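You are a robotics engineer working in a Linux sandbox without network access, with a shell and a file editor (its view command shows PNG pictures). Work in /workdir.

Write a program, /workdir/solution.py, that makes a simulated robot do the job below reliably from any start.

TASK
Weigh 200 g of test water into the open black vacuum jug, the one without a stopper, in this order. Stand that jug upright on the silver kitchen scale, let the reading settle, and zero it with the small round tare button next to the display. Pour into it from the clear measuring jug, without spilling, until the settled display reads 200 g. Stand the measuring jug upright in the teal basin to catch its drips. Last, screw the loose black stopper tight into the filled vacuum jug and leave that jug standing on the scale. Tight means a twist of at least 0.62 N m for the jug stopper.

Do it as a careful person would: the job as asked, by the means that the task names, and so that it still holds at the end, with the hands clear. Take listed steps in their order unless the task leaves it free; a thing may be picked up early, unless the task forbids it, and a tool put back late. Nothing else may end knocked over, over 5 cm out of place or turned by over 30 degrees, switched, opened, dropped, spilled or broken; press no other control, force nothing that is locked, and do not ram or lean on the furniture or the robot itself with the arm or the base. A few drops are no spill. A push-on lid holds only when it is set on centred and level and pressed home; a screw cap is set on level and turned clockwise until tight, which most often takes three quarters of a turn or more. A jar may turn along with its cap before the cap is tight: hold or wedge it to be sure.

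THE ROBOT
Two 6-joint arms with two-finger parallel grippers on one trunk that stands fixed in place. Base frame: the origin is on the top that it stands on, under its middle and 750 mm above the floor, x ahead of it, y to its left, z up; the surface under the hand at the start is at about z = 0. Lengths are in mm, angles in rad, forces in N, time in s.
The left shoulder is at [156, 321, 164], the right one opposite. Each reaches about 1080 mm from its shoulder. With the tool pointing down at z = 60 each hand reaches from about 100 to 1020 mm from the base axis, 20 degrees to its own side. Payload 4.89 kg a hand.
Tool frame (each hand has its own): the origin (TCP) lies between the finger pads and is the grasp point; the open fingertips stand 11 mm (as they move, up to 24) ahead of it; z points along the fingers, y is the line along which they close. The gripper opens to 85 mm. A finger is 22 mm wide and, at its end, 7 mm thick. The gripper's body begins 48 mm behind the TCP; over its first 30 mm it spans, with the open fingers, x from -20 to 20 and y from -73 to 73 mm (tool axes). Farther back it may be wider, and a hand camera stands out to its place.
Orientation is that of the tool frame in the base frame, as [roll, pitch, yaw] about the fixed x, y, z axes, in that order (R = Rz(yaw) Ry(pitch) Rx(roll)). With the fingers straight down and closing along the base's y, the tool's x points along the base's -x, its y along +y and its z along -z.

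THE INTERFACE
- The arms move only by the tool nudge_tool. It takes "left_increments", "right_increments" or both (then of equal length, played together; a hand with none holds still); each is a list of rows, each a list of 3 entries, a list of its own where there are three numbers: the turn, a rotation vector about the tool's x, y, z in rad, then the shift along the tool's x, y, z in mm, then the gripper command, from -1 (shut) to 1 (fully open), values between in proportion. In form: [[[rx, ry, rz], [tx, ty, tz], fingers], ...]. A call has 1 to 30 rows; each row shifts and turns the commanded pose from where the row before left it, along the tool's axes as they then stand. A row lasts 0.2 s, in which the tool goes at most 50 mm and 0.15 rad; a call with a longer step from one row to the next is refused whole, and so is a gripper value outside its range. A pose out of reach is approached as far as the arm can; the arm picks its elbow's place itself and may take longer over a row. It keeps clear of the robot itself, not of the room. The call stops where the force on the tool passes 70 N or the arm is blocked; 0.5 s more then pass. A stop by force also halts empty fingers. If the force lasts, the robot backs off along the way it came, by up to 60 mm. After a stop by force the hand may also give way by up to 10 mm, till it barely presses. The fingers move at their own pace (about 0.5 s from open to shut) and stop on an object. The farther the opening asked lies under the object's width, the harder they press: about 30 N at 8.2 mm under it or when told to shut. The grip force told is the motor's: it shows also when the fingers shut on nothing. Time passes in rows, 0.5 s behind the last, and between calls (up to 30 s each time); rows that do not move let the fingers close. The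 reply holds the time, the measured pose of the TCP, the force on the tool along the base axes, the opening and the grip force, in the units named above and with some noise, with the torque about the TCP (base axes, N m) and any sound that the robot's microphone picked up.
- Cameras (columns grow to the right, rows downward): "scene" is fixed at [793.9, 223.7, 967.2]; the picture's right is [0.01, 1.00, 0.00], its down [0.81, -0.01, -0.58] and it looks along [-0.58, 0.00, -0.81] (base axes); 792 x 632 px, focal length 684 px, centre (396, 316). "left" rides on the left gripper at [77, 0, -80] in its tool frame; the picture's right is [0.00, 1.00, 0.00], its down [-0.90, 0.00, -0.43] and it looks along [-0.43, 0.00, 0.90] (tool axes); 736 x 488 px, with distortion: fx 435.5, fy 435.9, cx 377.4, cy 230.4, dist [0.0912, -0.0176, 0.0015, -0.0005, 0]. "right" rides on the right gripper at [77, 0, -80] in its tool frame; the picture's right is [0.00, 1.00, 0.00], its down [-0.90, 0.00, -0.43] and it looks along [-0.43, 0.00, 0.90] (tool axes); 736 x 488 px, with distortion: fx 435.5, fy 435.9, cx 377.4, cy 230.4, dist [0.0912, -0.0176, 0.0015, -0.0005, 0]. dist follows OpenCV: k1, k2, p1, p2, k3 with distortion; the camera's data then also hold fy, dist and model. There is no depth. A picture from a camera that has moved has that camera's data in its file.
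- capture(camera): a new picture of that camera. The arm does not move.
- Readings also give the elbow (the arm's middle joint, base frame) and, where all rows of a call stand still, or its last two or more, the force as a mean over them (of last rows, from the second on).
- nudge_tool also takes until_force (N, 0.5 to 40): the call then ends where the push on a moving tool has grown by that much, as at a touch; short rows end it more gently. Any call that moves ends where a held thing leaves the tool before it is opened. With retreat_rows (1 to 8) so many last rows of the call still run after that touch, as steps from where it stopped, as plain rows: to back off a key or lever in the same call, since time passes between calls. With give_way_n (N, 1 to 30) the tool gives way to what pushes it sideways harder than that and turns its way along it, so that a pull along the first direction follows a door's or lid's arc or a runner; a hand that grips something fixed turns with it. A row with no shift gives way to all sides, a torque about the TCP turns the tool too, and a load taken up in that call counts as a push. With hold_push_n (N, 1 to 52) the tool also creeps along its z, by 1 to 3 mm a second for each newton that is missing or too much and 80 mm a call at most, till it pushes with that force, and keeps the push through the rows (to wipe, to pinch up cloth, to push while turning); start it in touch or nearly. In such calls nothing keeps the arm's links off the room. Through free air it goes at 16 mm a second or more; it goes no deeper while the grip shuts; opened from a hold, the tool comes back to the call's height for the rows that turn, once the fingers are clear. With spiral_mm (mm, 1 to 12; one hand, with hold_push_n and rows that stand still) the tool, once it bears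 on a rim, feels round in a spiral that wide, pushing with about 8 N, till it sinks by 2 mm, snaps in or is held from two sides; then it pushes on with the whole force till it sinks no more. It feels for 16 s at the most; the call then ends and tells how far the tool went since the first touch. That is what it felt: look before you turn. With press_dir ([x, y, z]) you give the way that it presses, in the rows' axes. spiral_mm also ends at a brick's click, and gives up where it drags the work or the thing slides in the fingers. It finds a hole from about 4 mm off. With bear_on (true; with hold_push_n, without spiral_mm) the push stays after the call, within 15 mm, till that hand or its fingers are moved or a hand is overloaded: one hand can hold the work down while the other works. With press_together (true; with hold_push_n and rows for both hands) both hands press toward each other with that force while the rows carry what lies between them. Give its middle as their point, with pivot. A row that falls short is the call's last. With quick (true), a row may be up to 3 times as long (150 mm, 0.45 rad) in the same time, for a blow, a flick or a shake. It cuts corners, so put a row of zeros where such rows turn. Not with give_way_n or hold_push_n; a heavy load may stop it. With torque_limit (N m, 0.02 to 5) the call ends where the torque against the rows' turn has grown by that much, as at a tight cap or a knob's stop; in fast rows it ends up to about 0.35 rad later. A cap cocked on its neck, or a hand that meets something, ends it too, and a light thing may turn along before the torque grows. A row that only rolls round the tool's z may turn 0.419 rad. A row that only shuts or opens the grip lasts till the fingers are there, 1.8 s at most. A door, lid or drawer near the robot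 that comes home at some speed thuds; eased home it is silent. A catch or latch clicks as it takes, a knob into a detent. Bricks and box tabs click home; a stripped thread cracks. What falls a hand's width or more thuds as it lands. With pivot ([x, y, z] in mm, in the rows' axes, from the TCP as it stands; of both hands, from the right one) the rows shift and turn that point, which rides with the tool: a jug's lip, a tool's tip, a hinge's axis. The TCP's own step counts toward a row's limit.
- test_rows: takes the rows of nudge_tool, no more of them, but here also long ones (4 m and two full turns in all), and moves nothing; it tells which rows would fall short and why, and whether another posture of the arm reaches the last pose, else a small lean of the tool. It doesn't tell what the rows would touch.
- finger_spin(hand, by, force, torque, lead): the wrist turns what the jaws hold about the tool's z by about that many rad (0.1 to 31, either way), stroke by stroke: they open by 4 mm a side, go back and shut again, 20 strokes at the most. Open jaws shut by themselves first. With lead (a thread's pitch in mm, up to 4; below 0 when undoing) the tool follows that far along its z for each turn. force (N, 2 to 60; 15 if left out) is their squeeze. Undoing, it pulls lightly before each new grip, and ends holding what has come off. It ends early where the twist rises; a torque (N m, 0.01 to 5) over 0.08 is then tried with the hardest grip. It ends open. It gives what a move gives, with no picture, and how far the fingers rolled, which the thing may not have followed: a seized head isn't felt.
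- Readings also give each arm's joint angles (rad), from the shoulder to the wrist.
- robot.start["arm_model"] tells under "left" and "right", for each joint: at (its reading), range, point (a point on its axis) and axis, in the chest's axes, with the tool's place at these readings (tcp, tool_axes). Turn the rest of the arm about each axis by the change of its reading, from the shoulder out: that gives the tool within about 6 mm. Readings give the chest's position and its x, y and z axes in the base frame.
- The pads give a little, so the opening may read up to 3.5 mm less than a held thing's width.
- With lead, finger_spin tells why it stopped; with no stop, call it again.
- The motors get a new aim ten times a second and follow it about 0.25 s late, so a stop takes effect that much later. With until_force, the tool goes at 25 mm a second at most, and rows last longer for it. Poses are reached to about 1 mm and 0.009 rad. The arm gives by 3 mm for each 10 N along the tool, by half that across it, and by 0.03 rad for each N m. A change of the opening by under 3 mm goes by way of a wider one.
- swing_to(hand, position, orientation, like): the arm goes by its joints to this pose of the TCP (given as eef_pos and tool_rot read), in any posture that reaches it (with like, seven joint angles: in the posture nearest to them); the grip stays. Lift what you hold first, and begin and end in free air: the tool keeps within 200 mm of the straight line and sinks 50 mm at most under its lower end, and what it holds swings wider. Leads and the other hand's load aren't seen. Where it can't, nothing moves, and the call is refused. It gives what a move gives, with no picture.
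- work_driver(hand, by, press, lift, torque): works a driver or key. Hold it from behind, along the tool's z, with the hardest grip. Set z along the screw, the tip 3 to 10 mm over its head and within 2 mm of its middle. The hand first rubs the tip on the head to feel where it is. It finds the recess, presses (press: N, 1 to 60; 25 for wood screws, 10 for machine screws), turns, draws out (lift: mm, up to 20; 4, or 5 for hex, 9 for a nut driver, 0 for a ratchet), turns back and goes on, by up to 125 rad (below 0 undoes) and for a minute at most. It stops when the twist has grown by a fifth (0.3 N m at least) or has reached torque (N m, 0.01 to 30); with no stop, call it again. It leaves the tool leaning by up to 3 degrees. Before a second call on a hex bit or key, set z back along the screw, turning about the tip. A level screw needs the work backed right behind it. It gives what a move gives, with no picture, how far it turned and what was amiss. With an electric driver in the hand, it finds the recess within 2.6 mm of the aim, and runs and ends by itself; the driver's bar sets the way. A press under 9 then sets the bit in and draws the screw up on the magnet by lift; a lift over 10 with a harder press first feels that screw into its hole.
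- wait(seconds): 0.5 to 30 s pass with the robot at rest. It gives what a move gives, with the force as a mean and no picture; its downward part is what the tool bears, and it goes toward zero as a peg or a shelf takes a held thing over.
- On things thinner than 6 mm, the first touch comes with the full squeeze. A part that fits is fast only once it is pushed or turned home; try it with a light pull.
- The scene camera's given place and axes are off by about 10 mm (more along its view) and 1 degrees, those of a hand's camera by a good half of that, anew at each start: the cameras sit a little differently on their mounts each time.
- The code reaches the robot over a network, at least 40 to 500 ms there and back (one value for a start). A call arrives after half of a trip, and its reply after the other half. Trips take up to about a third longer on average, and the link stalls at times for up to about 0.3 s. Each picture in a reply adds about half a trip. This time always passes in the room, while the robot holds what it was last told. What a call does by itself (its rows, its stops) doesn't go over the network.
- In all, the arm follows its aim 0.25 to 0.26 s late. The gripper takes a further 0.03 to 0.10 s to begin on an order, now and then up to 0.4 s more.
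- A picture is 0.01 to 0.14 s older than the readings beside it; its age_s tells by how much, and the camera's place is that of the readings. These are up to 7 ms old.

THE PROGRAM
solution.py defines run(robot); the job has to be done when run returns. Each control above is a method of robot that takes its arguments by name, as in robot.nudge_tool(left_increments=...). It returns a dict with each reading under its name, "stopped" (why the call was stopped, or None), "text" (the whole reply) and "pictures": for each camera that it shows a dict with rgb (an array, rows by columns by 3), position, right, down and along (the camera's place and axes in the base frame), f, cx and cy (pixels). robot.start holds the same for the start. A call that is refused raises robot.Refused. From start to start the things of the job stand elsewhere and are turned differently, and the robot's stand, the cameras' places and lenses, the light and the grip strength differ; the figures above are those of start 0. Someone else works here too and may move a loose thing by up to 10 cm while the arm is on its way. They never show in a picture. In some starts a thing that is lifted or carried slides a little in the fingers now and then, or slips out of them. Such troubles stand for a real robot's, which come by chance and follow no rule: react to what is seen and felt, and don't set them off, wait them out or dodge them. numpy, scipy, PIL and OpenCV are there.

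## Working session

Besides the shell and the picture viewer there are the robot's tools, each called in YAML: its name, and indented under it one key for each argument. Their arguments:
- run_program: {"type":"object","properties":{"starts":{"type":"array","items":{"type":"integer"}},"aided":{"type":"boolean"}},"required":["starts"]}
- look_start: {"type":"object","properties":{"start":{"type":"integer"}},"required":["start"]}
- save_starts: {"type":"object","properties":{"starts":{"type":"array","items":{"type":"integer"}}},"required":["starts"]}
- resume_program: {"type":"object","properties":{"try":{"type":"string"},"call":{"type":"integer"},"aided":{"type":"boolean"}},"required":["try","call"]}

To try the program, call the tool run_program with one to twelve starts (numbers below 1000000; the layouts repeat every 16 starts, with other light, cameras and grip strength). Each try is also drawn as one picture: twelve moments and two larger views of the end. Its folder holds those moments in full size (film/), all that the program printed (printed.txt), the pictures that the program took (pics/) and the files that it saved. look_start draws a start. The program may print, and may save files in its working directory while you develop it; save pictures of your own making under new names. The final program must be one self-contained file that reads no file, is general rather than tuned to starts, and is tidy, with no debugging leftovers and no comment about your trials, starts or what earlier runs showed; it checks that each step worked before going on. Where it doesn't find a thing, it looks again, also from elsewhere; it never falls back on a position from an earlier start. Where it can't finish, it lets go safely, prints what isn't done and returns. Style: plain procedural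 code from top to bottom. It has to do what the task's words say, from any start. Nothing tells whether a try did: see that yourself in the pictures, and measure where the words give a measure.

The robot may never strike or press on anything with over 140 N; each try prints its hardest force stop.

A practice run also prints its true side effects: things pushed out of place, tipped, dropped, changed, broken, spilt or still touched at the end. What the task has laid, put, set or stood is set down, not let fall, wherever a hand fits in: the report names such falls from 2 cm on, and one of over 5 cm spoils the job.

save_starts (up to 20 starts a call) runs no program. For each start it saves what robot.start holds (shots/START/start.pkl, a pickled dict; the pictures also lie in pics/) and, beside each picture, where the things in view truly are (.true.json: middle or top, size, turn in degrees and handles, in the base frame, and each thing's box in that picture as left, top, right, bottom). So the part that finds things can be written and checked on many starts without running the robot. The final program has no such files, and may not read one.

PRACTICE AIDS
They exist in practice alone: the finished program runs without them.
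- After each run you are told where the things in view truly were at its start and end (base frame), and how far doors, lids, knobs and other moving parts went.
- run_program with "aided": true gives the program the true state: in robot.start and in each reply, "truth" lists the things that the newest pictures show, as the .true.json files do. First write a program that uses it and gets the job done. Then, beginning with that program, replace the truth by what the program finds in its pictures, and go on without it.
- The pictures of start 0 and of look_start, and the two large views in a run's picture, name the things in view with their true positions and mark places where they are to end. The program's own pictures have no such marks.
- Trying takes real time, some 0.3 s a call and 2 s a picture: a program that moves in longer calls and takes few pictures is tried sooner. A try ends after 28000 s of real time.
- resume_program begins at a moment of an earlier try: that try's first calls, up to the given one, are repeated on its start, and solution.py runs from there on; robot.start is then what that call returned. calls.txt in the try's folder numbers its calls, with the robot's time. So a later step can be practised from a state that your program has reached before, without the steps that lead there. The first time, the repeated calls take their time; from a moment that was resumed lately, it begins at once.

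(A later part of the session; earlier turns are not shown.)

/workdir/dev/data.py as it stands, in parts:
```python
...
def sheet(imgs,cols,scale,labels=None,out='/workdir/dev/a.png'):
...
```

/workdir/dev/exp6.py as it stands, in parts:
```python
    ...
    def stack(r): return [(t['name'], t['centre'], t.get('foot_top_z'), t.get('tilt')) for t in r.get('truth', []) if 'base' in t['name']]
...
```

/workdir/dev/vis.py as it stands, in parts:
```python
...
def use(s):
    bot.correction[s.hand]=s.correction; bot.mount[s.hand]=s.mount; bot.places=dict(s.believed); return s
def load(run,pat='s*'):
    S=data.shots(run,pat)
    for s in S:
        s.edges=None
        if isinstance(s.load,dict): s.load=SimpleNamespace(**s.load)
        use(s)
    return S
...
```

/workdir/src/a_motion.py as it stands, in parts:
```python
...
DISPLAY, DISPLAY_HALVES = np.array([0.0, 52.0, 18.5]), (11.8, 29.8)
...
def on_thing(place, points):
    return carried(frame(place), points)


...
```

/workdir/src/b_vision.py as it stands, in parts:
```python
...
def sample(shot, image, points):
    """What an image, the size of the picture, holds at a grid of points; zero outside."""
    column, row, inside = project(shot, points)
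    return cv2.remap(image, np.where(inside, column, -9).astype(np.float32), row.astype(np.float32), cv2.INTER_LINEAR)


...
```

```bash
cd /workdir; grep "grams" runs/017_start31/log.txt | sed -n '12,22p'; grep "grams" runs/017_start17/log.txt | grep -n " 19[12] \| 189 \| 190 "; cat > /tmp/t.py <<'E'
exec(open('/workdir/dev/vis.py').read())
import re
L=[l.split() for l in open('/workdir/runs/017_start31/log.txt') if ' grams ' in l][12:22]
S=[load('017_start31','s%03d_l*'%int(l[0]))[0] for l in L]
I=[]
for s in S:
    use(s); d,r=np.mgrid[-15:15:.25,-35:35:.25]
    I.append(sample(s,s.rgb,on_thing(s.believed['scale'],DISPLAY+np.stack([-d,-r,0*d],-1))))
sheet(I,5,1.0,[l[0]+' '+l[3] for l in L],'/workdir/dev/b.png')
a=cv2.imread('/workdir/dev/b.png'); b=np.hstack([S[2].rgb,S[4].rgb])[...,::-1]; W=max(a.shape[1],b.shape[1])
cv2.imwrite('/workdir/dev/a.png',np.vstack([np.pad(x,((0,0),(0,W-x.shape[1]),(0,0))) for x in (a,b)]))
E
python3 /tmp/t.py
```

```text
163 308s grams 0 tilt 49.50 real 49.55 ocr [0.98 0.97 0.16]
167 313s grams 0 tilt 52.00 real 52.13 ocr [0.98 0.97 0.16]
171 318s grams 3 tilt 54.50 real 54.65 ocr [0.96 0.97 0.15]
175 322s grams 7 tilt 50.50 real 50.97 ocr [0.97 0.97 0.3 ]
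179 326s grams 6 tilt 47.00 real 47.17 ocr [0.98 0.97 0.13]
183 330s grams 3 tilt 49.50 real 49.63 ocr [0.96 0.97 0.15]
187 334s grams 7 tilt 47.00 real 47.23 ocr [0.97 0.97 0.3 ]
191 339s grams 3 tilt 49.50 real 49.24 ocr [0.96 0.97 0.15]
195 344s grams 3 tilt 52.00 real 51.87 ocr [0.96 0.97 0.15]
199 349s grams 3 tilt 48.00 real 48.45 ocr [0.96 0.97 0.15]
203 354s grams 3 tilt 50.50 real 50.57 ocr [0.96 0.97 0.15]
32:216 368s grams 190 tilt 63.09 real 63.05 ocr [0.95 0.95 0.15]
33:218 370s grams 191 tilt 63.09 real 63.05 ocr [0.95 0.95 0.15]
34:220 371s grams 192 tilt 63.09 real 63.05 ocr [0.95 0.95 0.15]
35:224 376s grams 189 tilt 63.31 real 63.05 ocr [0.95 0.95 0.16]
36:228 380s grams 190 tilt 63.63 real 63.68 ocr [0.96 0.95 0.15]
```

View /workdir/dev/a.png

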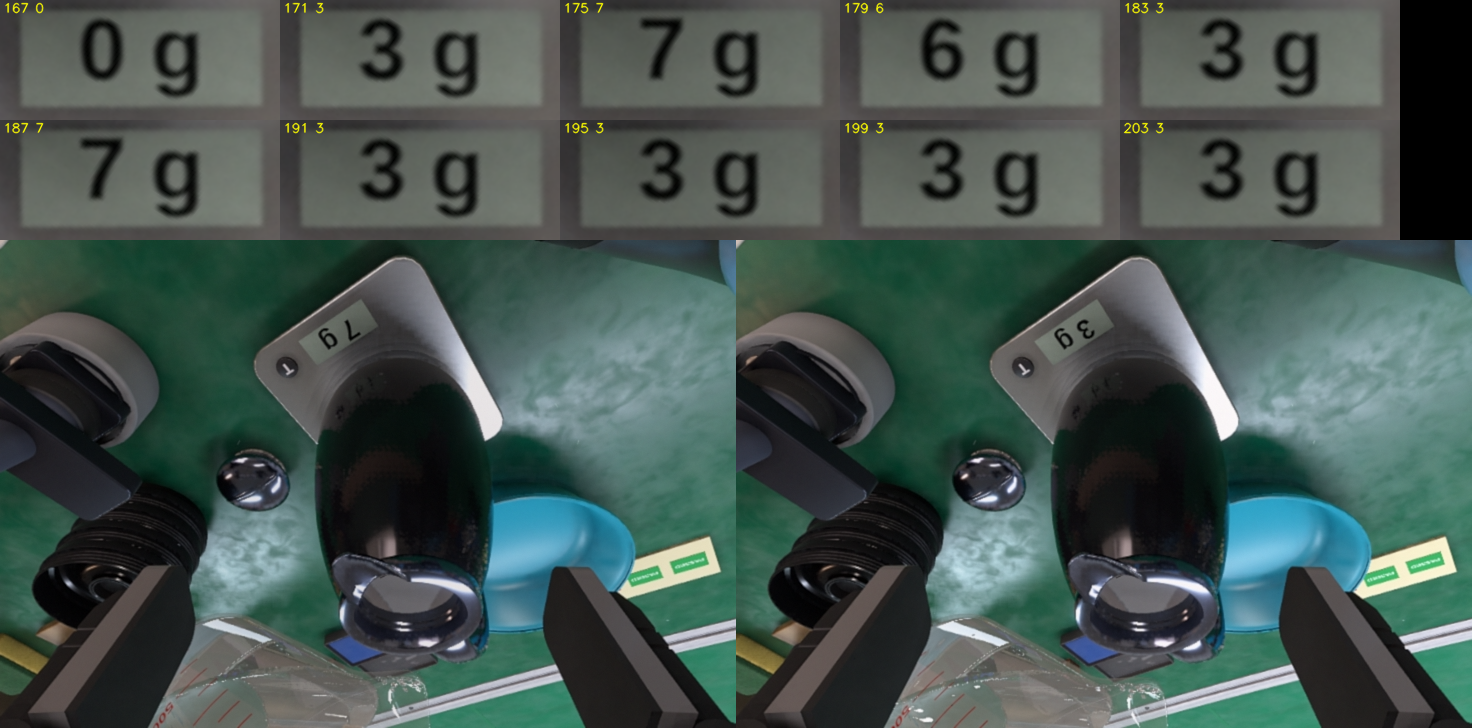

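```bash
cd /workdir; wc -l src/*; cat src/a_motion.py
```

```text
  524 src/a_motion.py
  434 src/b_vision.py
  560 src/c_job.py
 1518 total
"""Weigh 200 g of water into the open vacuum jug and screw its stopper in.

Lengths are in mm and angles in rad. The place of a thing is [x, y, z, heading]: the
middle of its foot, and the way that its handle points (the scale: away from its display).
A pose is a pair of a position and a rotation matrix.
"""
from contextlib import suppress
from functools import cache, partial
from itertools import combinations, product
from types import SimpleNamespace

import cv2
import numpy as np
from numpy import cos, pi, radians, sin
from scipy.optimize import least_squares, minimize
from scipy.signal import fftconvolve
from scipy.spatial import cKDTree
from scipy.spatial.transform import Rotation

TARGET_GRAMS = 200
FINAL_TORQUE = 0.85  # N m: with a margin over the 0.62 that counts as tight
SCREW_PUSH = 8.0  # N
READY_TILT, DRY_TILT = 20.0, 47.0  # degrees: the measuring jug does not run yet
GRAMS_A_DEGREE = 21.0

UP = np.array([0.0, 0.0, 1.0])
BENCH = (60, 700), (-560, 720)
NEARBY, FAR = 15.0, 130.0
SLIDE_NOTICED = 2.5
TRIES = 4
OPEN, HANDLE_OPENING, SHUT = 85.0, 55.0, 0.0
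CARRYING = {"speed": 22.0, "spin_speed": 0.08}
NOTHING = np.zeros((0, 4))
JOINTS = [0, 1, 3, 4, 5, 6]
USUAL_POSTURE = np.array([0.0, -0.4, 0.0, 1.6, 1.2, pi / 2, 0.0])
REST = {"left": np.array([540.0, 200.0, 520.0]), "right": np.array([540.0, -215.0, 470.0])}
WATCH = np.array([600.0, -250.0, 520.0])  # from here the right camera sees the scale while the left hand is over it

# Views of the bench that keep the shoulders from swinging over it: the point looked at, heading and pitch in degrees.
OVERVIEWS = {
    "left": [((490, 260), 0, 70), ((265, 270), 0, 80), ((280, 350), 90, 70), ((300, 70), -90, 70)],
    "right": [((490, -180), 0, 70), ((265, -150), 0, 80), ((330, -20), 90, 72), ((330, -280), -90, 70)],
}

WORDS = {"jug": "vacuum jug", "measure": "measuring jug", "basin": "basin", "stopper": "stopper",
         "stack": "stack of jug bases", "scale": "scale"}

# Round things as (radius, height) outlines and rings that show clearly; handles as middle lines and half sizes.
OUTLINE = {
    "jug": [(61, 0), (66, 20), (67.5, 50), (62, 100), (53, 150), (46, 170), (37, 189), (39, 195), (30, 200)],
    "measure": [(48.5, 0), (60, 145)],
    "basin": [(78, 0), (110, 56)],
    "stopper": [(27, 0), (35.5, 15), (35.5, 24), (20, 30), (1, 33)],
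    "stack": [(60, 0), (60, 108), (1, 108)],
}
RINGS = {
    "jug": [(38, 198.5), (30, 199.5)],
    "measure": [(59.5, 146), (48.5, 0.5), (41.5, 15)],
    "basin": [(110.5, 53)],
    "stopper": [(34.5, 24)],
    "stack": [(56.5, 108), (39, 79), (52, 82), (31.5, 84)],
    "scale": [(8.5, 20.5)],
}
HANDLE = {
    "jug": [(40, 193), (55, 193), (70, 186), (85, 170), (97, 148), (101, 122), (97, 95), (88, 73), (70, 52)],
    "measure": [(61, 134), (80, 134), (90, 130), (95, 120), (95, 30)],
}
# How well a picture must fit to count, and the height and distance at which a thing is looked at.
GOOD_FIT = {"jug": 0.27, "measure": 0.29, "basin": 0.45, "stopper": 0.38, "stack": 0.42, "scale": 0.45}
GOOD_HOLD = {"measure": 0.35, "stopper": 0.3}
SIGHT = {"jug": (190, 270), "measure": (80, 350), "basin": (30, 420), "stopper": (20, 350), "scale": (20, 380)}
HANDLE_HALVES = {"jug": np.array([4.5, 10.5, 4.5]), "measure": np.array([6.0, 10.5, 6.5])}
JUG_TOP, JUG_SPOUT = 200.0, 60.0
BASIN_FLOOR = 4.0
STOPPER_GRIP = 32.0
MEASURE_LIP = np.array([-71.0, 0.0, 145.0])
MEASURE_RIM = 58.0, 59.9
# The red ticks on the measuring jug: height, and the angles in degrees from the handle at which each begins and ends.
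TICKS = [(67.7, -110.5, -93), (81.5, -110.5, -100.5), (95.2, -110.5, -93), (108.7, -110.5, -100.5), (122, -110.5, -93)]

# The scale's own frame has its origin under the tare button.
BUTTON = np.array([0.0, 0.0, 21.0])
PAN = np.array([85.0, 52.0, 18.0])
PLATE, PLATE_HALVES = np.array([67.0, 52.0, 18.0]), (89.2, 79.2)
DISPLAY, DISPLAY_HALVES = np.array([0.0, 52.0, 18.5]), (11.8, 29.8)

# The display's type: the ten digits and the "g", each ten columns wide.
TYPE = [
    "   ....      ...      .....     ..++.        ...   .++...+.    ....   ..+++..+.   ..++..    .....             ",
    " .+####+    .###.    .#####+   .#####+.     .###.  +######+   +####+  +########. .######.  .#####+            ",
    " +##++##.  +####.   .###++##. .###++##+     +###.  ###.....  .##++##. .+++++###. ###..+#+  ###.+##.           ",
    " ##.  +#+ .++.##.   .##.  +#+ .##.  +#+    .####   ##.       ##+  ...       +#+ .##.  .## .##.  +#+   .... .. ",
    ".##.  .##  . .##.    .    +#+       +#+   .#++##   ##.      .##.           .#+  .##.  .#+ .##   .##  .###++##.",
    ".##   .##     ##.        .##.      .##.   +#..##   ######+  .##.+++.      .##.   .##..##. .##   .##  ##+  +##.",
    ".##   .##.    ##.       .+#+     .###.   .#+ .##   ####+##+ .#######.     +#+     #####+  .##+  +##..##.   ##.",
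    ".##   .##.    ##.      .##+      .+##+. .#+  .##   .+.  .##..##+  +##    .##.    +##..+#.  +###+###..##    +#.",
    ".##   .##     ##.     .##+          +#+ +#+  .##.        ##..##.  .##.   +##    .##.  .##.  .++..## .##    +#.",
    " ##.  .#+     ##.    .##+      .    .##.#########+       ##..##.   ##.   ##+    .##    ##.      .#+ .##    +#.",
    " +#.  +#+     ##.    ##+      .##.  .## .+++++##+. ++.  .##. +#.  .##   .##.    .##.  .##. ..   +#.  ##.  .##.",
    " .##++##   ..+##+.. .###++++.  ###++##+      .##   ###++##+  .##++##+   .##      ##+..##+  +##++#+   +##+++##.",
    "  .####.   +######+ .#######+  .+####+        #+   .+####+    .####+    .#+      .+####+    +###+     ++++.+#.",
    "    ..                            ..                  ..         .                  ..        .            +#.",
    "                                                                                                     .+.   ## ",
]

# The hand as balls (x, y, z, radius) in the tool frame: palm, side box, camera and body.
HAND_BALLS = np.array([(0, 0, -70, 24), (-34, 0, -92, 21), (-34, 0, -108, 21), (82, 0, -98, 21), (55, 0, -113, 14),
                       (0, 0, -130, 40), (0, 0, -165, 40), (0, 0, -200, 40)], float)

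bot = SimpleNamespace()


class Setback(Exception):
    """Something did not go as planned."""


# ---------------------------------------------------------------- geometry

def heading(angle):
    return np.array([cos(angle), sin(angle), 0.0])


def unit(vector):
    return vector / np.linalg.norm(vector)


def turn(vector):
    return cv2.Rodrigues(np.asarray(vector, float))[0]


def turn_vector(matrix):
    return cv2.Rodrigues(matrix)[0].ravel()


def wrap(angle):
    return (angle + pi) % (2 * pi) - pi


def frame(place):
    return place[:3], turn(UP * place[3])


def place_of(pose):
    return np.r_[pose[0], np.arctan2(pose[1][1, 0], pose[1][0, 0])]


def compose(outer, inner):
    return outer[0] + outer[1] @ inner[0], outer[1] @ inner[1]


def inverse(pose):
    return -pose[0] @ pose[1], pose[1].T


def carried(pose, points):
    """Points given in a pose's own frame, in the frame around it."""
    return np.asarray(points, float) @ pose[1].T + pose[0]


def seen_from(pose, points):
    return (points - pose[0]) @ pose[1]


def on_thing(place, points):
< truncated lines 215-239 >
...step):
    angles = np.linspace(-pi, pi, int(2 * pi * radius / step) + 3, endpoint=False)
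    return np.stack([radius * cos(angles), radius * sin(angles), np.full(len(angles), height)], axis=1)


def block(low, high, step=12):
    grid = np.meshgrid(*[np.linspace(a, b, int((b - a) / step) + 2) for a, b in zip(low, high)])
    return np.stack(grid, axis=-1).reshape(-1, 3)


@cache
def surface(name, step=12):
    """Points on a thing, in its own frame."""
    if name == "scale":
        return block(PLATE - (*PLATE_HALVES, 0), PLATE + (*PLATE_HALVES, 0))
    parts = [ring(radius, height, step) for radius, height in along_line(OUTLINE[name], step)]
    if name in HANDLE:
        line = along_line(HANDLE[name], step)
        parts += [np.stack([line[:, 0] + 5, np.full(len(line), side), line[:, 1] + 3], axis=1) for side in (-10, 10)]
        parts.append([(-JUG_SPOUT, 0, JUG_TOP)] if name == "jug" else [MEASURE_LIP])
    return np.vstack(parts)


def sweep(start, end, laps=0, speed=40.0, spin_speed=0.13):
    """Poses, one a row, that ease from start to end; laps adds whole turns about the vertical."""
    change = end[1] @ start[1].T
    quaternion = Rotation.from_matrix(change).as_quat()
    spin = wrap(2 * np.arctan2(quaternion[2], quaternion[3]))
    tilt = turn_vector(turn(-spin * UP) @ change)
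    spin -= laps * np.copysign(2 * pi, spin)
    effort = max(np.linalg.norm(end[0] - start[0]) / speed, np.hypot(spin, np.linalg.norm(tilt)) / spin_speed)
    shares = (1 - cos(np.linspace(0, pi, int(1.6 * effort) + 2)[1:])) / 2
    return [(start[0] + s * (end[0] - start[0]), turn(spin * s * UP) @ turn(tilt * s) @ start[1]) for s in shares]


def route(stations, laps=0, **pace):
    """Sweeps through the stations; the laps go to the leg that turns most."""
    legs = list(zip(stations, stations[1:]))
    main = np.argmax([np.linalg.norm(a[1] - b[1]) for a, b in legs])
    return [pose for k, (a, b) in enumerate(legs) for pose in sweep(a, b, laps * (k == main), **pace)]


# ---------------------------------------------------------------- reach and clearance

def skeleton(hand, angles):
    """Points on the joints' axes, these axes and the tool's pose, for given joint angles."""
    model = bot.arms[hand]
    rotation, shift = bot.chest
    points, axes = [], []
    for joint in JOINTS:
        points.append(rotation @ model["point"][joint] + shift)
        axes.append(rotation @ model["axis"][joint])
        step = turn(axes[-1] * (angles[joint] - model["at"][joint]))
        rotation, shift = step @ rotation, step @ (shift - points[-1]) + points[-1]
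    return np.array(points), np.array(axes), (rotation @ model["tcp"] + shift, rotation @ model["tool_axes"].T)


def posture(hand, pose, angles, limits=True):
    """The joint angles near the given ones that reach the pose, or None."""
    angles = np.array(angles, float)
    for _ in range(30):
        points, axes, (position, rotation) = skeleton(hand, angles)
        error = np.r_[(pose[0] - position) / 300, turn_vector(pose[1] @ rotation.T)]
        if np.abs(error).max() < 0.004:
            low, high = bot.arms[hand]["range"][JOINTS].T
            free = np.all((angles[JOINTS] > low + 0.1) & (angles[JOINTS] < high - 0.1))
            return angles if not limits or (free and angles[3] > 0.3 and sin(angles[5]) > 0.25) else None
        jacobian = np.c_[np.cross(axes, position - points) / 300, axes].T
        step = np.linalg.solve(jacobian.T @ jacobian + 1e-4 * np.eye(6), jacobian.T @ error)
        angles[JOINTS] += step / max(1.0, np.abs(step).max() / 0.4)
    return None


def arm_balls(hand, angles):
    """The arm's links as balls (x, y, z, radius), from the shoulder to the flange."""
    base, shoulder, elbow, forearm_end, wrist, flange = skeleton(hand, angles)[0]
    outer_elbow = elbow + 0.95 * (shoulder - base)
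    links = [(shoulder, outer_elbow, 85, 9), (outer_elbow, elbow, 75, 3), (elbow, forearm_end, 70, 9),
             (forearm_end, wrist, 55, 4), (wrist, flange, 50, 3)]
    return np.vstack([np.c_[np.linspace(a, b, count), np.full(count, radius)] for a, b, radius, count in links])


def fingertip(opening):
    """How far the fingertips stand ahead of the TCP."""
    return np.interp(opening, [0, 30, 55, 71, 85], [23, 23, 20, 16.5, 11])


def hand_balls(hand, pose, load=None):
    """A hand at a pose, with the points of its load, as balls in the base frame."""
    half, tip, load = width(hand) / 2, fingertip(width(hand)), load or bot.load[hand]
    finger = np.array([(0, half + 2, tip - 10, 12), (0, half + 4, tip - 30, 13), (0, 0.7 * half + 16, tip - 52, 17),
                       (0, 0.28 * half + 41, -64, 21)])
    points = carried(load.pose, surface(load.name, 20)) if load else np.zeros((0, 3))
    balls = np.vstack([HAND_BALLS, finger, finger * (1, -1, 1, 1), np.c_[points, np.zeros(len(points))]])
    return np.c_[carried(pose, balls[:, :3]), balls[:, 3]]


def gap(balls, others):
    apart = np.linalg.norm(balls[:, None, :3] - others[None, :, :3], axis=2)
    return (apart - balls[:, 3:] - others[:, 3]).min(initial=np.inf)


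def obstacles(ignore=()):
    """The robot's mast and feet and the things found so far, as a tree of points."""
    parts = [block((-80, -25, 95), (72, 25, 112))]
    parts += [ring(45 if z < 95 else 15, z, 12) for z in range(0, 900, 15)]
    for model in bot.arms.values():
        foot = (bot.chest[0] @ model["point"][0] + bot.chest[1]) * (1, 1, 0)
        parts += [ring(75, z, 15) + foot for z in range(0, 60, 15)]
    ignore = [*ignore, *(load.name for load in bot.load.values() if load)]
    parts += [on_thing(place, surface(name)) for name, place in bot.places.items() if name not in ignore]
    return cKDTree(np.vstack(parts))


def clearance(hand, poses, room, load=None, angles=None, other=None):
    """The least gap that hand, arm and load leave along the poses; far below zero if out of reach."""
    angles = joint_angles(hand) if angles is None else angles
    if other is None:
        idle = "right" if hand == "left" else "left"
        other = np.vstack([arm_balls(idle, joint_angles(idle)), hand_balls(idle, bot.aim[idle])])
    least = np.inf
    for pose in poses:
        angles = posture(hand, pose, angles)
        if angles is None:
            return -1000.0
        arm = arm_balls(hand, angles)
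        balls = np.vstack([arm, hand_balls(hand, pose, load)])
        gaps = room.query(balls[:, :3], distance_upper_bound=150)[0] - balls[:, 3]
        # The shoulder follows its path closely, so a small gap is ample there.
        gaps[0] *= 3
        # Tall equipment stands along the far left of the bench: the arm keeps out of that corner.
        corner = np.linalg.norm(np.maximum((arm[:, :3] - (370, 415, 410)) * (-1, -1, 1), 0), axis=1) - arm[:, 3]
        least = min(least, gaps.min(), gap(balls, other) - 15, corner.min())
    return least


def usual_posture(hand, pose):
    """The joint angles at a pose, the last one within half a turn of zero."""
    side = np.arctan2(pose[1][1, 0], pose[1][0, 0])
    angles = USUAL_POSTURE
    for between in sweep((REST[hand], tool_axes(pi)), (pose[0], turn(UP * (pi - side)) @ pose[1]), speed=200, spin_speed=0.5):
        angles = posture(hand, between, angles, limits=False)
        if angles is None:
            return None
    angles[6] += (side - pi) * (1 if hand == "left" else -1)
    angles = posture(hand, pose, angles, limits=False)
    return None if angles is None else np.r_[angles[:6], wrap(angles[6])]


def room_at(hand, poses, room, load=None, other=None):
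    """The clearance along poses that the hand has yet to travel to."""
    angles = usual_posture(hand, poses[0])
    return -1000.0 if angles is None else clearance(hand, poses, room, load, angles, other)


def taken_up(hand, poses, load=None):
    """The balls that hand and arm will take up at some poses."""
    postures = [usual_posture(hand, pose) for pose in poses]
    return np.vstack([hand_balls(hand, pose, load) for pose in poses]
                     + [arm_balls(hand, angles) for angles in postures if angles is not None])


def roomiest(options, rate, enough=15.0, least=-4.0):
    """The first option that leaves enough room, or else the one that leaves most."""
    best, most = None, least
    for option in options:
        room = rate(option)
        if room >= enough:
            return option
        if room > most + 0.5:
            best, most = option, room
    if best is None:
        raise Setback("there is no room for the hand")
    return best


# ---------------------------------------------------------------- moving

def reading(hand, name):
    return np.array(bot.reply[f"{hand}_{name}"], float)


def width(hand):
    return float(reading(hand, "width"))


def joint_angles(hand):
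    return reading(hand, "joint angles")


def measured(hand):
    return reading(hand, "eef_pos"), Rotation.from_euler("xyz", reading(hand, "tool_rot")).as_matrix()


def wait(seconds):
    bot.reply = bot.robot.wait(seconds=seconds)


def weight(hand):
    """What the hand bears, in N."""
    wait(1.5)
    return -reading(hand, "mean force")[2]


def follow(hand, poses, **options):
    """Play the poses, one a row. Tells why the arm stopped early, or None."""
    for first in range(0, len(poses), 30):
        start = last = bot.aim[hand]
        rows = []
        for pose in poses[first:first + 30]:
            rows.append([turn_vector(last[1].T @ pose[1]).tolist(), (last[1].T @ (pose[0] - last[0])).tolist(),
                         2 * bot.opening[hand] / OPEN - 1])
            last = pose
        bot.reply = bot.robot.nudge_tool(**{f"{hand}_increments": rows}, **options)
        bot.aim[hand] = last
        if "out of reach" in bot.reply["text"]:
            bot.aim[hand] = measured(hand)
            raise Setback(f"the {hand} arm fell short")
        if bot.reply["stopped"] or "hold_push_n" in options:
            straight = np.allclose(start[1], last[1], atol=1e-4) and "hold_push_n" not in options
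            bot.aim[hand] = (measured(hand)[0], last[1]) if straight else measured(hand)
        if bot.reply["stopped"]:
            return bot.reply["stopped"]
    return None


def go(hand, poses):
    """Play poses that lie in free air."""
    why = follow(hand, poses)
    if why:
        raise Setback(f"the {hand} arm was stopped on its way ({why})")


def move(hand, pose, **pace):
    go(hand, sweep(bot.aim[hand], pose, **pace))


def feel(hand, pose, force, step=4.0):
    """Go straight towards the pose until the push has grown by force. Tells whether it touched."""
    start = bot.aim[hand][0]
    count = int(np.linalg.norm(pose[0] - start) / step) + 1
    return bool(follow(hand, [(p, pose[1]) for p in np.linspace(start, pose[0], count + 1)[1:]], until_force=force))


def trim(hand, pose, tolerance=0.8):
    """Correct the small error with which a pose has been reached."""
    for _ in range(3):
        wait(0.5)
        position, rotation = bot.aim[hand] = measured(hand)
        if np.linalg.norm(position - pose[0]) < tolerance and np.linalg.norm(turn_vector(rotation.T @ pose[1])) < 0.008:
            break
        move(hand, pose)
    bot.aim[hand] = pose


def set_fingers(hand, opening):
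    """Open or shut the fingers, and tell the width at which they stand."""
    bot.opening[hand] = opening
    follow(hand, [bot.aim[hand]] * 2)
    return width(hand)


def travel(hand, pose, least=-4.0, **pace):
    """Go to a pose by a way that keeps clear of everything known: straight, or up, across and down."""
    start, room = bot.aim[hand], obstacles()
    ways = [[start, pose]]
    for height in (280, 360, 440, 520):
        if height > min(start[0][2], pose[0][2]):
            ways.append([start] + [raised(end, max(0, height - end[0][2])) for end in (start, pose)] + [pose])
    middle = (start[0] + pose[0]) / 2
    ways += [[start, (np.array([x, middle[1], max(middle[2], 430)]), start[1]), pose] for x in (260, 380)]
    options = (route(way, laps, **pace) for way in ways for laps in (0, 1))
    go(hand, roomiest(options, lambda poses: clearance(hand, poses[::2] + poses[-1:], room), least=least))


def try_travel(hand, pose):
    """Travel to a pose if there is a clear way. Tells whether the hand got there."""
    try:
        travel(hand, pose, least=min(8.0, clearance(hand, [bot.aim[hand]], obstacles()) - 3))
    except Setback:
        if bot.reply["stopped"]:
            raise
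        return False
    return True


def rest(hand, other=None):
    """Withdraw a hand; if the balls that the other arm will take up are given, so as to leave room for them."""
    room, options = obstacles(), [(REST[hand] - (back, 0, 0), tool_axes(pi)) for back in (0, 80, 160)]
    travel(hand, options[0] if other is None else roomiest(options, lambda pose: room_at(hand, [pose], room, other=other), 20))


def get_ready(hand):
    """Bring the arm from its start, high over the bench, to its resting pose in the usual posture."""
    goal = (REST[hand], tool_axes(pi))
    start = bot.aim[hand]
    high = raised(start, max(0, goal[0][2] + 20 - start[0][2]))
    poses = route([start, high, (np.array([goal[0][0], high[0][1], high[0][2]]), high[1]), goal])
    usual, angles = posture(hand, goal, USUAL_POSTURE), joint_angles(hand)
    for pose in poses:
        angles = None if angles is None else posture(hand, pose, angles)
    if angles is not None and np.abs(angles - usual).max() < 0.1:
        go(hand, poses)
        return
    angles = joint_angles(hand)
    for between in np.linspace(angles, usual, int(np.abs(usual - angles).max() / 0.5) + 2)[1:]:
        position, rotation = skeleton(hand, between)[2]
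        bot.reply = bot.robot.swing_to(hand=hand, position=position.tolist(), like=between.tolist(),
                                       orientation=Rotation.from_matrix(rotation).as_euler("xyz").tolist())
        if bot.reply["stopped"]:
            raise Setback(f"the {hand} arm could not swing into its working posture")
    bot.aim[hand] = measured(hand)
    trim(hand, goal)


def given_pose(picture):
    """The camera's place and axes as the robot tells them."""
    axes = np.stack([picture[key] for key in ("right", "down", "along")], axis=1)
    return np.array(picture["position"], float), Rotation.from_matrix(axes).as_matrix()


def connect(robot):
    start = bot.reply = robot.start
    bot.robot = robot
    bot.arms = {hand: {key: np.array(value, float) for key, value in model.items()}
                for hand, model in start["arm_model"].items()}
    bot.chest = np.array(start["chest axes"], float).T, np.array(start["chest position"], float)
    bot.aim = {hand: measured(hand) for hand in REST}
    bot.opening = {hand: OPEN for hand in REST}
    bot.places = {}
    bot.tare_pressed = False
    bot.load = {hand: None for hand in REST}
    bot.mount = {hand: compose(inverse(bot.aim[hand]), given_pose(start["pictures"][hand])) for hand in REST}
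    bot.correction = {hand: (np.zeros(3), np.eye(3)) for hand in REST}
```

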